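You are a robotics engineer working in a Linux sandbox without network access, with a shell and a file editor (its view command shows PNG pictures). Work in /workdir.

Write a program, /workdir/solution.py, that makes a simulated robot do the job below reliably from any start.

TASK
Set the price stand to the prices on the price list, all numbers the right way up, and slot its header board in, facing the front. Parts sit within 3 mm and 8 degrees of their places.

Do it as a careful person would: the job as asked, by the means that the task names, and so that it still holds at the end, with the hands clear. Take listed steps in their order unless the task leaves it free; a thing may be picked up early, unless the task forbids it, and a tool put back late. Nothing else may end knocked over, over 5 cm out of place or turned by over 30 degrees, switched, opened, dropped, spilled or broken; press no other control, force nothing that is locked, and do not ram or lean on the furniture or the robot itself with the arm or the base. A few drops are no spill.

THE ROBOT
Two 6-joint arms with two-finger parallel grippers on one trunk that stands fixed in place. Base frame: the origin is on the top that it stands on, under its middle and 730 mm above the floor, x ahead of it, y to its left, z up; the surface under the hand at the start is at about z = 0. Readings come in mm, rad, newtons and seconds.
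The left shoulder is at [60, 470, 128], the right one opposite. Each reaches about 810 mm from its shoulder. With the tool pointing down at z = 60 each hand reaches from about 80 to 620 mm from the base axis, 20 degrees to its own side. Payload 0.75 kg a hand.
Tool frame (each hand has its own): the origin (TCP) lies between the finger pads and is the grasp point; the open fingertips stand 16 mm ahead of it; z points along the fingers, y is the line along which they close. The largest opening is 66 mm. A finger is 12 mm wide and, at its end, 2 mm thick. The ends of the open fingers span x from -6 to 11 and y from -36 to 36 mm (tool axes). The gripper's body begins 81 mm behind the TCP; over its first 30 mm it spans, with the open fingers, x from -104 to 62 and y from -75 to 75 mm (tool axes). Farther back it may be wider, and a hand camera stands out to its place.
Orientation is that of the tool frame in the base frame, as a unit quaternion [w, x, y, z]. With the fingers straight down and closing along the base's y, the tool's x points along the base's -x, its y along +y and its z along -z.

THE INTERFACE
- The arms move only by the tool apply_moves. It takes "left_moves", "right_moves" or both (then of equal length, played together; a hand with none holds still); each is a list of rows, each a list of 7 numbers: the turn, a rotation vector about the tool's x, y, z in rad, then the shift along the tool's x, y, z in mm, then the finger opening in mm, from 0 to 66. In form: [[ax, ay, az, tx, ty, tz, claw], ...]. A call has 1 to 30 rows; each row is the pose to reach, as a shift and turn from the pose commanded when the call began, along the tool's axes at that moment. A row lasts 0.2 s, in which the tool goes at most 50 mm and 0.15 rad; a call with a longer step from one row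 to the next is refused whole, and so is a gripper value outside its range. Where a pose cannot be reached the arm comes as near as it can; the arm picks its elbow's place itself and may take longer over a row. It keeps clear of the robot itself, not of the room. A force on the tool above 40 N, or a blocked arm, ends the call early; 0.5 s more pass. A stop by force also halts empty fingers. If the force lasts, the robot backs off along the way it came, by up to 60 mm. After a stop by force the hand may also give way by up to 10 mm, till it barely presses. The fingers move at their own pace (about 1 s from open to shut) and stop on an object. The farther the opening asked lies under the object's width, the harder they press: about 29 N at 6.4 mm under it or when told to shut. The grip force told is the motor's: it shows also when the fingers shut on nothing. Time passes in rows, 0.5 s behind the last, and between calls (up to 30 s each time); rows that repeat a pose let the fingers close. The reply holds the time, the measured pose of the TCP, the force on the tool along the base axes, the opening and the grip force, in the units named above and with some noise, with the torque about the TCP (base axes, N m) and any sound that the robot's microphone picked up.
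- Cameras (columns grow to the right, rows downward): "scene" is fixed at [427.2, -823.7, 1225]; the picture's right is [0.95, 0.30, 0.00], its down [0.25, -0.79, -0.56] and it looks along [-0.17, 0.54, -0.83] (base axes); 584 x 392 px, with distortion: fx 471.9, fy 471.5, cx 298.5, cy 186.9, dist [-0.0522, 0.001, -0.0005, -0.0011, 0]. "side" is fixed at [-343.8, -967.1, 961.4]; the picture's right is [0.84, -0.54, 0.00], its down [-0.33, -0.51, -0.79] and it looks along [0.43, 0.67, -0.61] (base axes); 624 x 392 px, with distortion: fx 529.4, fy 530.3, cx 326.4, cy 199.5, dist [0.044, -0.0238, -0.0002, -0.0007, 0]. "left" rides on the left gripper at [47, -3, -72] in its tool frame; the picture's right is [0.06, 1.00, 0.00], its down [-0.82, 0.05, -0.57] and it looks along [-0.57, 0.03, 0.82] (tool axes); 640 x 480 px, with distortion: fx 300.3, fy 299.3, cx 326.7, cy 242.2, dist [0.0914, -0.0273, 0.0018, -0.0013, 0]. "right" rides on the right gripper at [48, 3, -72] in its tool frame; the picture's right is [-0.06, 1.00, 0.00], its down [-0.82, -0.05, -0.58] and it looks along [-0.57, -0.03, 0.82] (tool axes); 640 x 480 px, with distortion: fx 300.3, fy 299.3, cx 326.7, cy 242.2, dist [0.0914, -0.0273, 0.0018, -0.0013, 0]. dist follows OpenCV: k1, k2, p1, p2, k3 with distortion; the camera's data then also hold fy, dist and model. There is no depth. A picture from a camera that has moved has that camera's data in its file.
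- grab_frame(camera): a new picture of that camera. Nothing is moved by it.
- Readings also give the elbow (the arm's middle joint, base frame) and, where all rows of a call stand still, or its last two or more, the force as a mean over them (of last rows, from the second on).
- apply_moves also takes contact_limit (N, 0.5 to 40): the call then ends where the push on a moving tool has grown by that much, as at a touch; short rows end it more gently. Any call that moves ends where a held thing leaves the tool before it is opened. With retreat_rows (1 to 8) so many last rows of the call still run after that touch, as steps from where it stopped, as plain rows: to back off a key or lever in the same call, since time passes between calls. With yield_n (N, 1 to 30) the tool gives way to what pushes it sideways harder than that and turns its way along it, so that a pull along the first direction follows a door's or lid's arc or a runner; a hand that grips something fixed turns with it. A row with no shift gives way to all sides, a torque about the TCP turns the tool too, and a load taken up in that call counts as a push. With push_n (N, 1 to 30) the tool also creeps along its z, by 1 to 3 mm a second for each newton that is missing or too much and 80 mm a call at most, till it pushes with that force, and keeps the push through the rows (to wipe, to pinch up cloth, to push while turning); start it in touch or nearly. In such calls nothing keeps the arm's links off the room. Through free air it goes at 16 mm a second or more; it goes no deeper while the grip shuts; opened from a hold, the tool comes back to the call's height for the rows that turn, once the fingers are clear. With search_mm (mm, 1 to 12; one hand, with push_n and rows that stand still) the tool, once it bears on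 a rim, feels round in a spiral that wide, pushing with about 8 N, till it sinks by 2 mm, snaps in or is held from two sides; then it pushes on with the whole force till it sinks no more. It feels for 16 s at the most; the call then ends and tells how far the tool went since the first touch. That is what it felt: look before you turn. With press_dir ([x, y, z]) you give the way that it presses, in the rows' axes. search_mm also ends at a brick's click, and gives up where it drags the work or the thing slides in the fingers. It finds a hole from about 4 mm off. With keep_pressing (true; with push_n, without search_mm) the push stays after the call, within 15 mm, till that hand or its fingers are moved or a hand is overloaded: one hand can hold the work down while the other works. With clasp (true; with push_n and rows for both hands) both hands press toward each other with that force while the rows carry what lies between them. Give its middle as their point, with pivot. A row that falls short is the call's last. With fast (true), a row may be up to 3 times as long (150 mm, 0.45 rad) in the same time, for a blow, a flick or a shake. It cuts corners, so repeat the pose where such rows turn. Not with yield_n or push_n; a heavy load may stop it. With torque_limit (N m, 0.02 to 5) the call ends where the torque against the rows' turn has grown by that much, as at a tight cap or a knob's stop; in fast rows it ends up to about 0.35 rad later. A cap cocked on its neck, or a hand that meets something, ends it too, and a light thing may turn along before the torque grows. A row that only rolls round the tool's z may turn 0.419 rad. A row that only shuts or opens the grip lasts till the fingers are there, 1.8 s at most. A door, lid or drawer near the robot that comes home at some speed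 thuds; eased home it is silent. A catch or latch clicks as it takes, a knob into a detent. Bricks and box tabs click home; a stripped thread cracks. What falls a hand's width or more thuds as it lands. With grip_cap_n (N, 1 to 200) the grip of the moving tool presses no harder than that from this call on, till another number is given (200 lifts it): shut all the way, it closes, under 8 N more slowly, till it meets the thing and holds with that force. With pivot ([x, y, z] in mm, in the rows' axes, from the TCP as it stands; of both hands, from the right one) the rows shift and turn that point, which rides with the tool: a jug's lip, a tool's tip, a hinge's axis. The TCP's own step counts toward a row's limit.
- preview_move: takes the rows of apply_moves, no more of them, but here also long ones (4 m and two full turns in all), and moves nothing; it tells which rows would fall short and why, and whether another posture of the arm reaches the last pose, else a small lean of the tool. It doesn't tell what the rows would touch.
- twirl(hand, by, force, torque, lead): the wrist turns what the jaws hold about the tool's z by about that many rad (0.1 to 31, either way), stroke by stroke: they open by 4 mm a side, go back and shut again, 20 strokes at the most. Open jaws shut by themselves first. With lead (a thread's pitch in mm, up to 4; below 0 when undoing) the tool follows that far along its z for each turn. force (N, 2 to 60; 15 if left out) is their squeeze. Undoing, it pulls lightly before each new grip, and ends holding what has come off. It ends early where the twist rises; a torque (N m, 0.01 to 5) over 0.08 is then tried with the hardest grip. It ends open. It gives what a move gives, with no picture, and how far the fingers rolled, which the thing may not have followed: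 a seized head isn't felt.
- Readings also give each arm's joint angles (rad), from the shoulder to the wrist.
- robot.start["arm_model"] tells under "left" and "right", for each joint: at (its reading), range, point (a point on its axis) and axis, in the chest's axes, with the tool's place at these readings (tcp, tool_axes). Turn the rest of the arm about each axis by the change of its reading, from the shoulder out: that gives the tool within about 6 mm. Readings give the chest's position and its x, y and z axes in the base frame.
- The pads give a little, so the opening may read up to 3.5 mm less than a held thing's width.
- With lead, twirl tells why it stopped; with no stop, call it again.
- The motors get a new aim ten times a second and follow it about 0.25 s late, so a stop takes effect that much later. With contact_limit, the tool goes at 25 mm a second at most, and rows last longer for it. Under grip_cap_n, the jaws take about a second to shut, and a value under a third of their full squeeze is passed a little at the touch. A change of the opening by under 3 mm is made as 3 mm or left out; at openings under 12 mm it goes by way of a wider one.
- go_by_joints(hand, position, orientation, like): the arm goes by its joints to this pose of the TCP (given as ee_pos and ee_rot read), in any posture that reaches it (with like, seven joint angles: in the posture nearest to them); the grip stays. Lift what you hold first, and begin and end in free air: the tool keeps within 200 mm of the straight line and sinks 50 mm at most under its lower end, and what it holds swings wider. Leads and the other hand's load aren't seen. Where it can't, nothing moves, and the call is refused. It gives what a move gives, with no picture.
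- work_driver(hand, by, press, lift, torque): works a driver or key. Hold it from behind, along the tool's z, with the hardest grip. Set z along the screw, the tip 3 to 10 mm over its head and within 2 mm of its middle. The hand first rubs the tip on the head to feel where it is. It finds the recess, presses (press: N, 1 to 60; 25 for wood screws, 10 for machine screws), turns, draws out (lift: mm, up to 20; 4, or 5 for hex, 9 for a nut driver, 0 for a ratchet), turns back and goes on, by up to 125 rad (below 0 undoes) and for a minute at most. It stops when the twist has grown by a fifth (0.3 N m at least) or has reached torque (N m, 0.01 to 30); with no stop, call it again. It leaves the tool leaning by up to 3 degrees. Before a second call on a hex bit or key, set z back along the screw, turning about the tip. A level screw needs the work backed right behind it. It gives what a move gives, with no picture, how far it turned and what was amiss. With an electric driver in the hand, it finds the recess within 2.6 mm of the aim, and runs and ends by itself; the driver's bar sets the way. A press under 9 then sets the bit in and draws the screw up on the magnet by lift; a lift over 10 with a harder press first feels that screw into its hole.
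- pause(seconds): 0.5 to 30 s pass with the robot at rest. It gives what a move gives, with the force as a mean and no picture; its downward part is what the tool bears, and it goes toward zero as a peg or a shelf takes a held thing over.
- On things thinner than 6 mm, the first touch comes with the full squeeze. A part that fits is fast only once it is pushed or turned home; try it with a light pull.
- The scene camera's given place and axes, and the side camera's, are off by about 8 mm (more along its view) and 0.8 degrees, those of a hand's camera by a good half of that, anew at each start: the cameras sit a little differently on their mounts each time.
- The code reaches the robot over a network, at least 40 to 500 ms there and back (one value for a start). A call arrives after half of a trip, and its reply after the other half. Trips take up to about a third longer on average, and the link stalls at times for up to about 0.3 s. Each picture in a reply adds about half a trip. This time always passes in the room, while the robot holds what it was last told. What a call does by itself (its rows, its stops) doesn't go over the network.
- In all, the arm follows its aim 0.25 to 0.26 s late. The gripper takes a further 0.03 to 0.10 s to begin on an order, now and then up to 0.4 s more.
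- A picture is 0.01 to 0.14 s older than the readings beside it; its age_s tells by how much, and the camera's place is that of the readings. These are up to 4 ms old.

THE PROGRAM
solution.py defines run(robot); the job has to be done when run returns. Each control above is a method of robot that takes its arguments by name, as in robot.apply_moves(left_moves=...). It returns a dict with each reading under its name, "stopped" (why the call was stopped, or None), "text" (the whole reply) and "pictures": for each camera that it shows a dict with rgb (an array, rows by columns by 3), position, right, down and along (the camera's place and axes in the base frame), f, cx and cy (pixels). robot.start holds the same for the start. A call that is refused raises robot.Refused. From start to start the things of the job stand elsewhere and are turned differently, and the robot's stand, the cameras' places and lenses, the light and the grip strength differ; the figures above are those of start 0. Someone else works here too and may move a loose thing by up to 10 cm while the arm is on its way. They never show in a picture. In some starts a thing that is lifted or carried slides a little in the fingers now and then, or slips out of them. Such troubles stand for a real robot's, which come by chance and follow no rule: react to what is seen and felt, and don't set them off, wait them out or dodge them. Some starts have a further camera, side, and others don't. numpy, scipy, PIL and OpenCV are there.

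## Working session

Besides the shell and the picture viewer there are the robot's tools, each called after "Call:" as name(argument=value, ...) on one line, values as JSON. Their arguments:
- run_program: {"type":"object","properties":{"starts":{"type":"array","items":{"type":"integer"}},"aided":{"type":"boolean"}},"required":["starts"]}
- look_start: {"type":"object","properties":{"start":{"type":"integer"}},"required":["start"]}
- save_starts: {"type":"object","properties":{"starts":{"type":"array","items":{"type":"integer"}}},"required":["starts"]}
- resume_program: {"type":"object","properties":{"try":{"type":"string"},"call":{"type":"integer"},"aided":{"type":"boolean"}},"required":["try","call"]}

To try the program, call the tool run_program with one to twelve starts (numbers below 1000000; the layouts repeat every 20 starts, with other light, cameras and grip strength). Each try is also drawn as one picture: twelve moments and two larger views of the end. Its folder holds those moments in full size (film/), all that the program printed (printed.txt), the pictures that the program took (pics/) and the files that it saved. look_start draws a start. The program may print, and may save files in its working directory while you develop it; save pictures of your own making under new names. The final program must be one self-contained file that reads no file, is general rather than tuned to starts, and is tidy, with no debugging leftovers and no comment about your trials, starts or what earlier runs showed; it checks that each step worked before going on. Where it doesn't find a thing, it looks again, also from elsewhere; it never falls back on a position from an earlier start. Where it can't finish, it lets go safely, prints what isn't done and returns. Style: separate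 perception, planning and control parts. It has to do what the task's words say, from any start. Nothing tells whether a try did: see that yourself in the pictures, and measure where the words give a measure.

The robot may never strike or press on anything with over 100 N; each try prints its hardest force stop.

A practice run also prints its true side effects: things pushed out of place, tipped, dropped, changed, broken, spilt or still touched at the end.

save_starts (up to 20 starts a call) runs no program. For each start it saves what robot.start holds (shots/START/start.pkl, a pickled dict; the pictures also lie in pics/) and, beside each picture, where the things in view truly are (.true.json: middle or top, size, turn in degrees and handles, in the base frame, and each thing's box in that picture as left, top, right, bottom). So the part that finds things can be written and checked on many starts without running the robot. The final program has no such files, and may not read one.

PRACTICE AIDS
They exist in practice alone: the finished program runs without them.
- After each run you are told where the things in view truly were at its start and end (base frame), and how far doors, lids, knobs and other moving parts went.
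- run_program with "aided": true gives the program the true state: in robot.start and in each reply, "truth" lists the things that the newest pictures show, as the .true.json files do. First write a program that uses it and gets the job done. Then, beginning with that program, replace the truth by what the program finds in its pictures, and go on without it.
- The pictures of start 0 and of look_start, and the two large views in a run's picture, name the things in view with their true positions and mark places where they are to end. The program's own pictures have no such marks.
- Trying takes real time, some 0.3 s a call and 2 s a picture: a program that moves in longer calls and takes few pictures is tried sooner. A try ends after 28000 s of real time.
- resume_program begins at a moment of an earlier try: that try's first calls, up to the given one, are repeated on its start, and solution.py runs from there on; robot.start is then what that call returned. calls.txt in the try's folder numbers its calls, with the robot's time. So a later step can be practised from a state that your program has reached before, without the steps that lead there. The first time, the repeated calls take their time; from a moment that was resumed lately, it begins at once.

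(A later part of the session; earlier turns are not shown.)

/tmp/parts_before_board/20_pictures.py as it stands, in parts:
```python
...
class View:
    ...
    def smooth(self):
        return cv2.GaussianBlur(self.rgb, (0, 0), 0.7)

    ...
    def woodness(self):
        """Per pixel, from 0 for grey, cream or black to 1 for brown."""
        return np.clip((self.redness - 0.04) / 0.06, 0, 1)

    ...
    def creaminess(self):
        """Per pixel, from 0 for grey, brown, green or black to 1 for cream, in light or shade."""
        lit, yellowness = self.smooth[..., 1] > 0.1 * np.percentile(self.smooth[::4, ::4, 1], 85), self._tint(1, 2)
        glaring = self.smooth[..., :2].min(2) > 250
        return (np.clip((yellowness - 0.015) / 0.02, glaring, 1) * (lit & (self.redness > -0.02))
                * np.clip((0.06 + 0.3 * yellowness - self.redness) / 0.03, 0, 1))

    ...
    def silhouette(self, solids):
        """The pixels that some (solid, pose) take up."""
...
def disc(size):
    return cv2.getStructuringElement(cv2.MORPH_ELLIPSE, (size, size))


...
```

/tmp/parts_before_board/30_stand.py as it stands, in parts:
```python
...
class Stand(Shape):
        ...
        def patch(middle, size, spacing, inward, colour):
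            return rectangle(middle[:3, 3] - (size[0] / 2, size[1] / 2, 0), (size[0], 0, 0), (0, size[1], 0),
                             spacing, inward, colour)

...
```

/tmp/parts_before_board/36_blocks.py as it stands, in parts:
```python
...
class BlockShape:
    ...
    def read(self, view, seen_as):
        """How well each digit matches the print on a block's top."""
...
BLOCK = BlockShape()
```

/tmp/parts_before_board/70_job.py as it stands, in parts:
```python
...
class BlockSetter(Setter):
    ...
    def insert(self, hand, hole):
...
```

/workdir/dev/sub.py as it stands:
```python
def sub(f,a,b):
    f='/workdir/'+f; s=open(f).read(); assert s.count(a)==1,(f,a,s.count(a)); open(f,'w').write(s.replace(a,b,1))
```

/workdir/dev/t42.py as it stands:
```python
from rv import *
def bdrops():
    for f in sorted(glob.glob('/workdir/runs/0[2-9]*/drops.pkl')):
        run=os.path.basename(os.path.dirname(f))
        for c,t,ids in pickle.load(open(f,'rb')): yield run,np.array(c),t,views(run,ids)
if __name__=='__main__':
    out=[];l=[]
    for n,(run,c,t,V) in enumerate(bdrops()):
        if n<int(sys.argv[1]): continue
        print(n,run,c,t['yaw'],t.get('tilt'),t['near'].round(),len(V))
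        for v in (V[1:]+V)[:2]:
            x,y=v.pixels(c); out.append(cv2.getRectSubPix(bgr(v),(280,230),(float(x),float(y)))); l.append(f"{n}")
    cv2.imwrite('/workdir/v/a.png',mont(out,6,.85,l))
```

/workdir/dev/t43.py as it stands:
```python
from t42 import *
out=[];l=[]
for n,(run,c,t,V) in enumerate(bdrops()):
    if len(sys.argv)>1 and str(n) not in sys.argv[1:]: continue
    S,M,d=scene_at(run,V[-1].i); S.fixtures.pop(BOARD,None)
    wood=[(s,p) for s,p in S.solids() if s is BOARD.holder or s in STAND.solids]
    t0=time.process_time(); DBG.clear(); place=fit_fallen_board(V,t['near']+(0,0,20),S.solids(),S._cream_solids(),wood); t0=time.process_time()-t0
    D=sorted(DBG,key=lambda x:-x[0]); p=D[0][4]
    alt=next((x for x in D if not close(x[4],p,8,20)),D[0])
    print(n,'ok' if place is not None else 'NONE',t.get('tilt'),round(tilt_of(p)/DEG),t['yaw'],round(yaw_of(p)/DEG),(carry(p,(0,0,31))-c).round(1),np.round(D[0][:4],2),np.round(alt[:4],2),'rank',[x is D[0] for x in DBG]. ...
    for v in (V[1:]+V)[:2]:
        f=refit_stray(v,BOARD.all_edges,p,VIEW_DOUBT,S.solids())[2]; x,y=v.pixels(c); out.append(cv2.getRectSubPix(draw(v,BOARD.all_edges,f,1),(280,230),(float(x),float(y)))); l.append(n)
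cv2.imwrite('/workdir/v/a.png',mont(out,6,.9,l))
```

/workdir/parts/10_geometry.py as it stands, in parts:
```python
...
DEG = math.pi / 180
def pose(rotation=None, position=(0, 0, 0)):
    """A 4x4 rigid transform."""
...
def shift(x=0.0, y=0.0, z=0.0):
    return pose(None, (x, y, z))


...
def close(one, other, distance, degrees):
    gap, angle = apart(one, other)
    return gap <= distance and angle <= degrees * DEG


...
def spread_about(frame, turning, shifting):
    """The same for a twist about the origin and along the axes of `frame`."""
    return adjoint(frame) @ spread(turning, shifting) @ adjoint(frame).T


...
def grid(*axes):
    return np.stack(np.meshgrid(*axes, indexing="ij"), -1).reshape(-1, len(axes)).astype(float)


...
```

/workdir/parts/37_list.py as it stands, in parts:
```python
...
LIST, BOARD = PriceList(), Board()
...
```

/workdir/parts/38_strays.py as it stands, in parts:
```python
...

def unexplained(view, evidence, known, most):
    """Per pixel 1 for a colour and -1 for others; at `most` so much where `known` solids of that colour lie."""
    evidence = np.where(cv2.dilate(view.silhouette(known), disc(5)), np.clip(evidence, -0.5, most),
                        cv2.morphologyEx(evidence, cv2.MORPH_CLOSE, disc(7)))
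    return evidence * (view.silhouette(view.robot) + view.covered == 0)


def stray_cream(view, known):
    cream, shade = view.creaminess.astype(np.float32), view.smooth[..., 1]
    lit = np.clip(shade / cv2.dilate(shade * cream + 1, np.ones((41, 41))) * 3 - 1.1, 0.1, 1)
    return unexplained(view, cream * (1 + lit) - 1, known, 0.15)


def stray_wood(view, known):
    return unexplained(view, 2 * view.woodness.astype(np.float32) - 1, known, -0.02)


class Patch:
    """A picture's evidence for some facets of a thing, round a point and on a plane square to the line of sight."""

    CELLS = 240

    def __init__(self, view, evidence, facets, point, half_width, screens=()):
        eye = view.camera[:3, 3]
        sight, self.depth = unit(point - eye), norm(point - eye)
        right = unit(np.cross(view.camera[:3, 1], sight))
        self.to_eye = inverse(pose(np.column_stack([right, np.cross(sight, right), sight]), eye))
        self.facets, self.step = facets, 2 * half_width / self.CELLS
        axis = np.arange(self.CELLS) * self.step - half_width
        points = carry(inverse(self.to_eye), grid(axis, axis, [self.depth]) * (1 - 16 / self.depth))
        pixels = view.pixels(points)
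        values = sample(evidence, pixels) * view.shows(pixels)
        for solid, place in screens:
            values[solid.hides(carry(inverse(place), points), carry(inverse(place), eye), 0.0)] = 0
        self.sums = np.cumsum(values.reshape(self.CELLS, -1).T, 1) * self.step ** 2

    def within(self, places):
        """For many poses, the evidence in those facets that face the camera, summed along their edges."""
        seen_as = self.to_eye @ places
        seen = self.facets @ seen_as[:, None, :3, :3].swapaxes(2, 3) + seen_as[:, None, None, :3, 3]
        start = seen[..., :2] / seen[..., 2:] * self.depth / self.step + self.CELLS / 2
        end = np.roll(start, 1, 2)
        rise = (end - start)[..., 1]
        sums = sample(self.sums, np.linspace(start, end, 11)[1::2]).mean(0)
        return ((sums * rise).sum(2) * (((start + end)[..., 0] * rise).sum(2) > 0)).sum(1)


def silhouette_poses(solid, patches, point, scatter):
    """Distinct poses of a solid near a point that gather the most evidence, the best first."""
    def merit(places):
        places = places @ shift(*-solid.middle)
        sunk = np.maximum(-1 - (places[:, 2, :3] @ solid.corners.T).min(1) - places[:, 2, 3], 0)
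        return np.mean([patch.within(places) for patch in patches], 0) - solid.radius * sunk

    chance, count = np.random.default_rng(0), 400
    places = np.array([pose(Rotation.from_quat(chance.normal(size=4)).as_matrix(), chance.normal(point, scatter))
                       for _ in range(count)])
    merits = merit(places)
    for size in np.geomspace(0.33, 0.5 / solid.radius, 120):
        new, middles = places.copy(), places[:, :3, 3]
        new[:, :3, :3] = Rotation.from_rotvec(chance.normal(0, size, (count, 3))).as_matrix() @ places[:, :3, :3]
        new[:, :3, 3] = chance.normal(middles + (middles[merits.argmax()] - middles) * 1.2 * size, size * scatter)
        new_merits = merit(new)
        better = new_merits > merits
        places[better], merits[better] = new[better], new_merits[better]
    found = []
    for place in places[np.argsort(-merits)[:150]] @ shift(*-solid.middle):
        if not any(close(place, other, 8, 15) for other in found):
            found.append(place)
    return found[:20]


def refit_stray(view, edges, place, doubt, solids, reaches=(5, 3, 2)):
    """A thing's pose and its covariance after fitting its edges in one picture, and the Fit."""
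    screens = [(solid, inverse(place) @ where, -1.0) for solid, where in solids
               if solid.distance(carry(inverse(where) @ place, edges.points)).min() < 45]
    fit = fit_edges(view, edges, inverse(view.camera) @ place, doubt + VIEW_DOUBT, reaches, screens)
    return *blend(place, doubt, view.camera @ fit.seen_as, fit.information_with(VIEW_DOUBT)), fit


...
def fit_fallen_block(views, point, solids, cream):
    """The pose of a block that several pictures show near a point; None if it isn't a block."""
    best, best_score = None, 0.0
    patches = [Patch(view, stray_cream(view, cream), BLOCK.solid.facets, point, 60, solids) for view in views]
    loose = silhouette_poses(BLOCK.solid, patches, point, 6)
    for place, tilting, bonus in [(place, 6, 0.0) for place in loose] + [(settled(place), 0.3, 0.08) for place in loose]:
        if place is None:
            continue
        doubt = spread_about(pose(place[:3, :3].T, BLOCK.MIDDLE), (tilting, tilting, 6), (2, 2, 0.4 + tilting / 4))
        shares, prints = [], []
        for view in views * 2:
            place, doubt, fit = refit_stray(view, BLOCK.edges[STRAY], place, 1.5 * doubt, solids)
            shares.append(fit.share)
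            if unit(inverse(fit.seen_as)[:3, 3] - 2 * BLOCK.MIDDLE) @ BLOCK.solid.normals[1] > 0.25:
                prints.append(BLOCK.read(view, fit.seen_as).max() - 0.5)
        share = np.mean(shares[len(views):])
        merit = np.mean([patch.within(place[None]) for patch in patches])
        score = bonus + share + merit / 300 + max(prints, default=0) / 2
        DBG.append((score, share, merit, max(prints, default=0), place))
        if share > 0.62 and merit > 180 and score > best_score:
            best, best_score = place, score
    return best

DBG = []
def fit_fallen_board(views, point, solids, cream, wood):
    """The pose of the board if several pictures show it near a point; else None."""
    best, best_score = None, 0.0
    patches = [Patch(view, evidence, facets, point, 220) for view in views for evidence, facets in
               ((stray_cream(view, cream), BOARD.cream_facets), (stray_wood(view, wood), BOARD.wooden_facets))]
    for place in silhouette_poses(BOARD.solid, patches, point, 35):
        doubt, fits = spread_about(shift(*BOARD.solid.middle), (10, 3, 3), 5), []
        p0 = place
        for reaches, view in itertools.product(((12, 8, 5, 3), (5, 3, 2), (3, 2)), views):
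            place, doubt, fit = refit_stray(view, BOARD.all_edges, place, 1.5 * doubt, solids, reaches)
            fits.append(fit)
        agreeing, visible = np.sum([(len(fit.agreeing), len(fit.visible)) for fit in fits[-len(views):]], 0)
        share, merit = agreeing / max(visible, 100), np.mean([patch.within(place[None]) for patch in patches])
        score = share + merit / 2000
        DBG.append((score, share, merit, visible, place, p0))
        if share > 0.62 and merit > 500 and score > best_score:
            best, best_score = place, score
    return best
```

View /workdir/v/b.png

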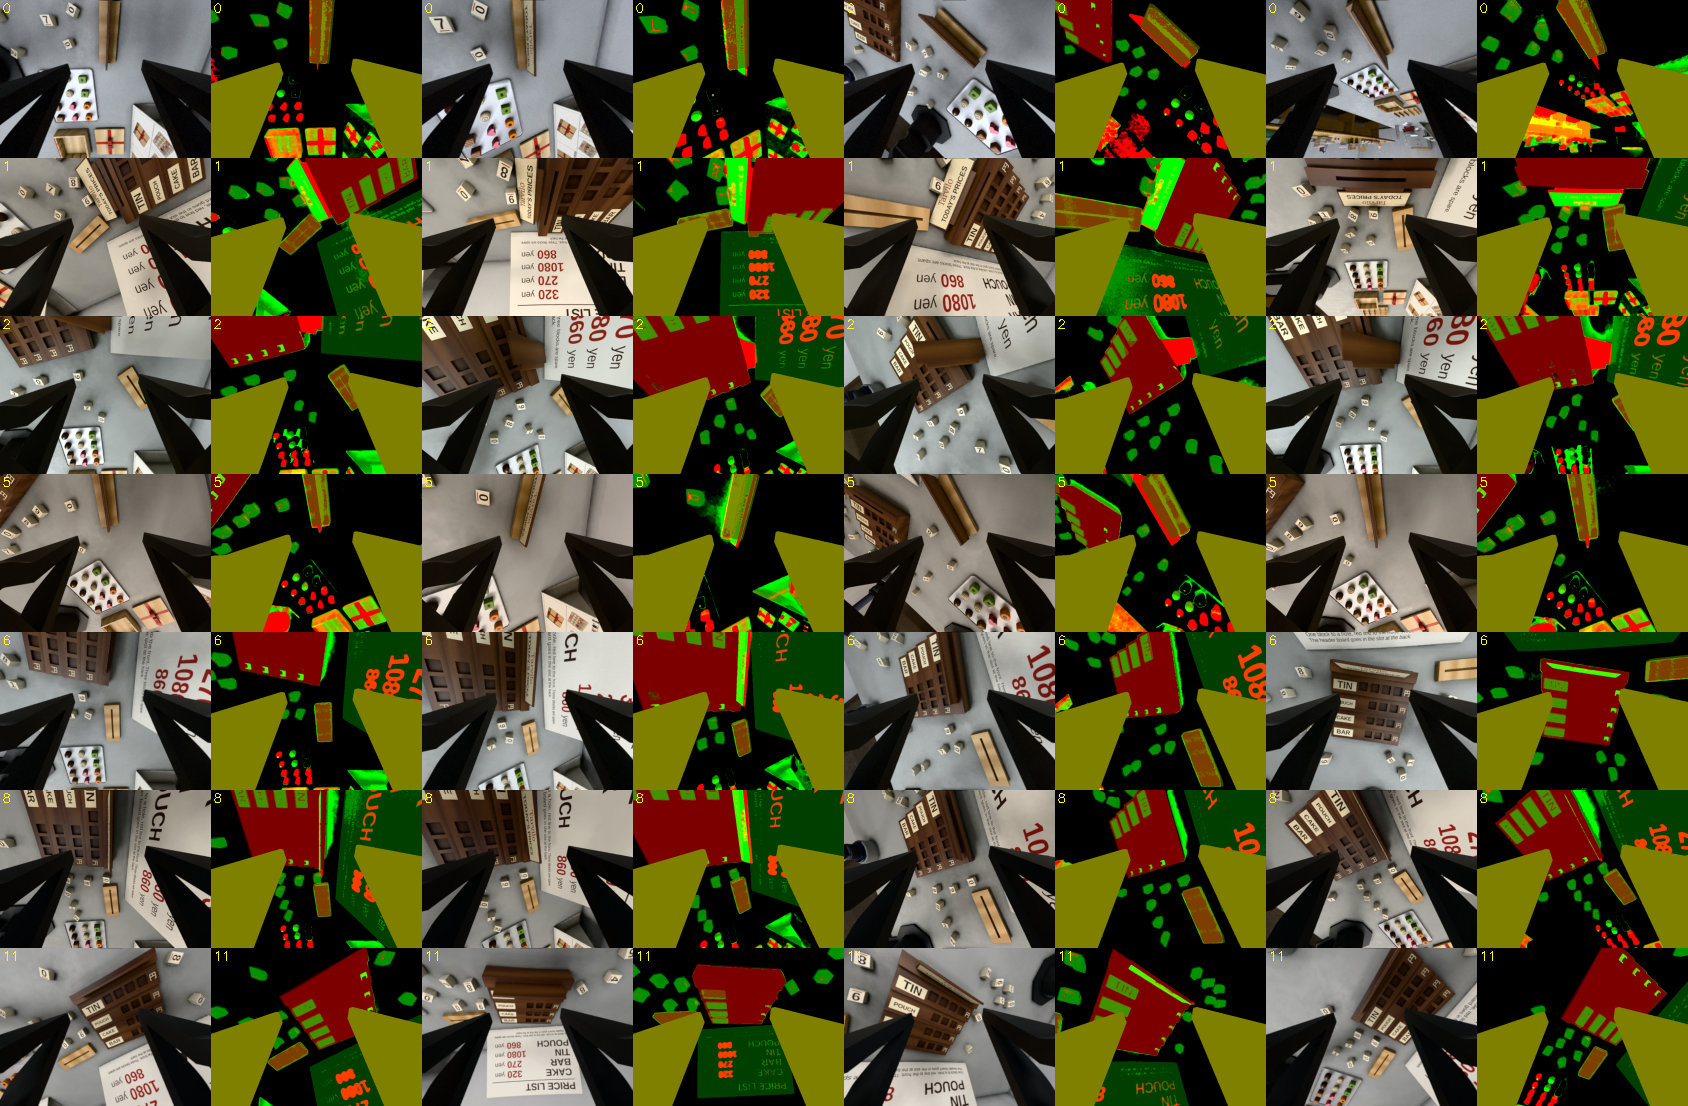

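```bash
cd /workdir && cat > /tmp/e4.py <<'P'
import sys; sys.path.insert(0,'dev')
from sub import sub
f='parts/38_strays.py'
s=open(f).read()
a=s.index('def unexplained'); b=s.index('class Patch')
s=s[:a]+'''def unexplained(view, evidence, known, most):
    """Per pixel 1 for a colour and -1 for others; at `most` so much where `known` solids of that colour lie."""
    evidence = np.where(cv2.dilate(view.silhouette(known), disc(5)), np.clip(evidence, -0.5, most),
                        cv2.morphologyEx(evidence, cv2.MORPH_CLOSE, disc(7)))
    return evidence * (view.silhouette(view.robot) + view.covered == 0)


def stray_cream(view, known, most=0.15):
    cream, shade = view.creaminess.astype(np.float32), view.smooth[..., 1]
    lit = np.clip(shade / cv2.dilate(shade * cream + 1, np.ones((41, 41))) * 3 - 1.1, 0.1, 1)
    return unexplained(view, cream * (1 + lit) - 1, known, most)


def stray_wood(view, known):
    return unexplained(view, 2 * view.woodness.astype(np.float32) - 1, known, 0.0)


'''+s[b:]
a=s.index('def silhouette_poses'); b=s.index('def refit_stray')
s=s[:a]+'''def silhouette_poses(solid, patches, turns, point, scatter):
    """Distinct poses of a solid that gather the most evidence, the best first. The search
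    begins with the given turns, scattered round a point."""
    def merit(places):
        places = places @ shift(*-solid.middle)
        lowest = (places[:, 2, :3] @ solid.corners.T).min(1) + places[:, 2, 3]
        unsupported = np.abs(lowest - np.clip(lowest, -1, 80))
        return np.mean([patch.within(places) for patch in patches], 0) - solid.radius * unsupported

    chance = np.random.default_rng(0)
    places = np.array([pose(rotation, chance.normal(point, scatter)) for rotation in turns.as_matrix()])
    merits = merit(places)
    for size in np.geomspace(0.33, 0.5 / solid.radius, 120):
        new, middles = places.copy(), places[:, :3, 3]
        new[:, :3, :3] = Rotation.from_rotvec(chance.normal(0, size, middles.shape)).as_matrix() @ places[:, :3, :3]
        new[:, :3, 3] = chance.normal(middles + (middles[merits.argmax()] - middles) * 1.2 * size, size * scatter)
        new_merits = merit(new)
        better = new_merits > merits
        places[better], merits[better] = new[better], new_merits[better]
    found = []
    for place in places[np.argsort(-merits)[:150]] @ shift(*-solid.middle):
        if not any(close(place, other, 8, 15) for other in found):
            found.append(place)
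    return found[:20]


'''+s[b:]
s=s.replace("silhouette_poses(BLOCK.solid, patches, point, 6)","silhouette_poses(BLOCK.solid, patches, Rotation.random(400, 0), point, 6)")
s=s.replace("def fit_fallen_board(views, point, solids, cream, wood):","def fit_fallen_board(views, point, yaw, solids, cream, wood):")
s=s.replace("(stray_cream(view, cream), BOARD.cream_facets)","(stray_cream(view, cream, 0.0), BOARD.cream_facets)")
s=s.replace("    for place in silhouette_poses(BOARD.solid, patches, point, 35):","""    rolls = [0] * 12 + list(range(0, 360, 20))
    turns = Rotation.from_euler("xz", grid(rolls, np.linspace(-45, 45, 16)) * DEG + (0, yaw))
    for place in silhouette_poses(BOARD.solid, patches, turns, point, 30):""")
open(f,'w').write(s)
P
python3 /tmp/e4.py; cd dev; sed -i "s/t\['near'\]+(0,0,20),/t['near']+(0,0,20),(t['yaw']+10)*DEG,/" t43.py; python3 t43.py
```

```text
0 NONE 0 143 -95.0 -155 [13.7 37.4 13.3] [   1.18    0.51 1341.94  179.  ] [  0.87   0.47 811.47 316.  ] rank 12 20 2.5s [ 4.  8. 19.]
1 ok 121 123 176.0 175 [ 1.1 -1.  -1. ] [   1.91    0.83 2149.11  585.  ] [   1.81    0.7  2223.25  511.  ] rank 10 20 3.4s [-17. -15.  -2.]
2 ok 102 102 167.0 -144 [ 3.9 -0.9 -0.2] [   1.53    0.84 1384.13  189.  ] [   1.25    0.57 1358.08  225.  ] rank 0 20 2.6s [-53.  86.  38.]
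3 ok 90 90 -78.0 -78 [-2.9 -1.6 -4.1] [   2.46    0.86 3204.04  573.  ] [   2.46    0.86 3204.04  573.  ] rank 0 6 1.7s [-7. 42. 39.]
4 ok 3 3 -86.0 -86 [-0.1 22.4  0.6] [  1.31   0.84 930.42 229.  ] [  1.23   0.92 628.33 263.  ] rank 0 14 2.1s [13.  4. 14.]
5 NONE 3 3 -115.0 -114 [-1.   3.  -1.1] [  1.19   1.   381.37 206.  ] [  0.96   0.49 939.98 191.  ] rank 1 20 2.5s [15. 30. 19.]
6 NONE 0 8 -102.0 -124 [-19.5 -55.5 -42.1] [  0.56   0.37 382.26 256.  ] [  0.5    0.41 187.84 147.  ] rank 7 20 2.6s [ 8. 72. 55.]
7 ok 70 65 175.0 169 [ 1.3 -0.9 -1.5] [   2.6     0.91 3365.91  253.  ] [   2.15    0.56 3173.92  236.  ] rank 7 10 1.9s [  1. -33.   3.]
8 NONE 8 13 -93.0 -96 [  5.7  58.2 -20.1] [  1.01   0.55 927.36 122.  ] [  0.99   0.76 450.48 144.  ] rank 12 20 2.7s [  1. -17.  62.]
9 ok 5 169 -84.0 -138 [-8.7 76.1 30. ] [  1.04   0.65 773.71 108.  ] [  1.     0.68 631.11 125.  ] rank 6 20 2.7s [ -5. -13.  24.]
10 ok 107 109 -120.0 -120 [-1.4  1.4  0.5] [   2.68    0.94 3478.53  241.  ] [   2.68    0.94 3478.53  241.  ] rank 6 9 1.8s [-31.  -7.  -8.]
11 NONE 0 154 83.0 72 [16.5 39.1  8.2] [   1.04    0.21 1654.27  205.  ] [   0.92    0.3  1246.19  154.  ] rank 3 20 2.7s [-15.   9.  55.]
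```

View /workdir/v/a.png

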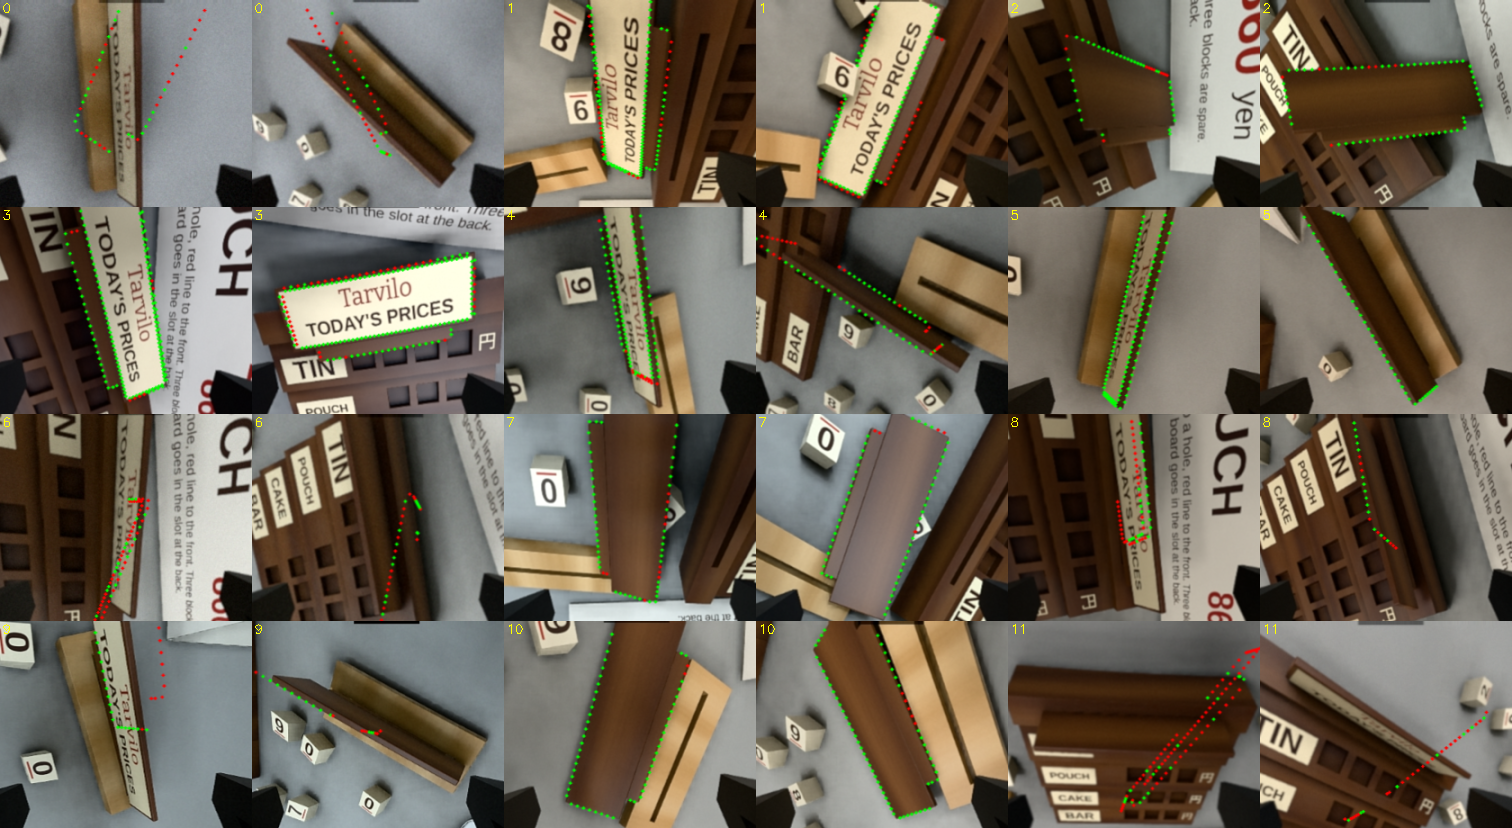

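```bash
cd /workdir && cat > /tmp/e5.py <<'P'
import sys; sys.path.insert(0,'dev')
from sub import sub
f='parts/38_strays.py'
sub(f,"def silhouette_poses(solid, patches, turns, point, scatter):","def silhouette_poses(solid, patches, turns, turning, point, scatter):")
sub(f,"np.geomspace(0.33, 0.5 / solid.radius, 120)","np.geomspace(1, 1.5 / solid.radius, 120)")
sub(f,"chance.normal(0, size, middles.shape)","chance.normal(0, size * turning, middles.shape)")
sub(f,"* 1.2 * size, size * scatter)","* 0.4 * size, size * scatter / 3)")
sub(f,"Rotation.random(400, 0), point, 6)","Rotation.random(400, 0), 0.33, point, 6)")
s=open(f).read()
s=s[:s.index('def fit_fallen_board')]+'''def fit_fallen_board(views, point, yaw, rests, solids, cream, wood):
    """The pose of the board if several pictures show it near a point or one of its usual
    `rests`, heading roughly like `yaw`; else None."""
    patches = [Patch(view, evidence, facets, point, 220) for view in views for evidence, facets in
               ((stray_cream(view, cream, 0.0), BOARD.cream_facets), (stray_wood(view, wood), BOARD.wooden_facets))]

    def refined(place):
        doubt, counts = spread_about(shift(*BOARD.solid.middle), (6, 5, 3), 5), []
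        for reaches, view in itertools.product(((12, 8, 5, 3), (5, 3, 2), (3, 2)), views):
            place, doubt, fit = refit_stray(view, BOARD.all_edges, place, 1.5 * doubt, solids, reaches)
            counts.append((len(fit.agreeing), len(fit.visible)))
        agreeing, visible = np.sum(counts[-len(views):], 0)
        share = agreeing / max(visible, 170)
        merit = np.mean([patch.within(place[None]) for patch in patches])
        DBG.append(((share > 0.72) * (share + merit / 4000), share, merit, visible, place))
        return (share > 0.72) * (share + merit / 4000), place

    guesses = [rest @ shift(x) for rest in rests for x in (-25, 0, 25)]
    for rolls, turning in (([0] * 15, 0.05), (range(0, 360, 15), 0.33)):
        turns = Rotation.from_euler("xz", grid(rolls, np.linspace(-45, 45, 16)) * DEG + (0, yaw))
        guesses += silhouette_poses(BOARD.solid, patches, turns, turning, point, 30)
    _, place = max(map(refined, guesses), key=lambda result: result[0])
    score, place = max((refined(place @ shift(x)) for x in range(-36, 37, 12)), key=lambda result: result[0])
    return place if score > 0.9 else None
'''
open(f,'w').write(s)
P
python3 /tmp/e5.py; cd dev; sed -i "s/(t\['yaw'\]+10)\*DEG,/(t['yaw']+10)*DEG,[S.holder_place,S.stand@STAND.seat(SLOT)],/" t43.py; python3 t43.py
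```

```text
0 ok 0 0 -95.0 -96 [-3.6 -5.6 -2.1] [  1.06   0.99 289.49 232.  ] [  0.97   0.78 766.56 154.  ] rank 23 53 5.0s [ 4.  8. 19.]
1 ok 121 123 176.0 175 [ 1.1 -1.  -1. ] [   1.37    0.83 2147.05  586.  ] [   0.      0.36 -852.88  434.  ] rank 36 53 6.4s [-17. -15.  -2.]
2 NONE 102 6 167.0 -58 [ 130.3 -181.9  -17.5] [  0.     0.31 -60.64  90.  ] [  0.     0.27 -24.    65.  ] rank 0 53 4.8s [-53.  86.  38.]
3 ok 90 90 -78.0 -78 [-2.9 -1.5 -4.1] [   1.65    0.85 3198.67  573.  ] [   0.      0.57 -145.05  240.  ] rank 35 39 5.0s [-7. 42. 39.]
4 ok 3 3 -86.0 -86 [ 1.5 -1.3 -1. ] [  1.08   0.92 628.17 263.  ] [  1.08   0.84 934.31 229.  ] rank 7 53 5.5s [13.  4. 14.]
5 ok 3 3 -115.0 -114 [-1.   3.  -1.1] [  1.1    1.   381.88 206.  ] [  0.97   0.75 890.62 173.  ] rank 27 53 5.1s [15. 30. 19.]
6 ok 0 0 -102.0 -101 [-1.   0.8 -1.2] [  1.14   0.95 738.01 305.  ] [  0.89   0.72 652.97 345.  ] rank 26 53 5.8s [ 8. 72. 55.]
7 ok 70 69 175.0 168 [ 1.3 -0.  -1.5] [   1.76    0.9  3420.63  253.  ] [   1.61    0.84 3068.24  253.  ] rank 31 48 5.5s [  1. -33.   3.]
8 ok 8 10 -93.0 -92 [ 4.8 -0.1  3.1] [   1.07    0.79 1111.08  273.  ] [  1.06   0.81 989.27 181.  ] rank 14 53 5.6s [  1. -17.  62.]
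9 ok 5 5 -84.0 -84 [-1.6 -1.  -1. ] [  1.12   0.98 535.83 235.  ] [  0.8    0.78 103.78 215.  ] rank 50 53 5.2s [ -5. -13.  24.]
10 ok 107 109 -120.0 -120 [-1.4  1.4  0.5] [   1.81    0.94 3478.84  241.  ] [   0.      0.36 -308.37  188.  ] rank 41 44 4.6s [-31.  -7.  -8.]
11 ok 0 0 83.0 83 [ 7.9 22.4 -5.9] [  0.93   0.74 753.75 221.  ] [  0.89   0.88  26.04 243.  ] rank 51 53 5.1s [-15.   9.  55.]
```

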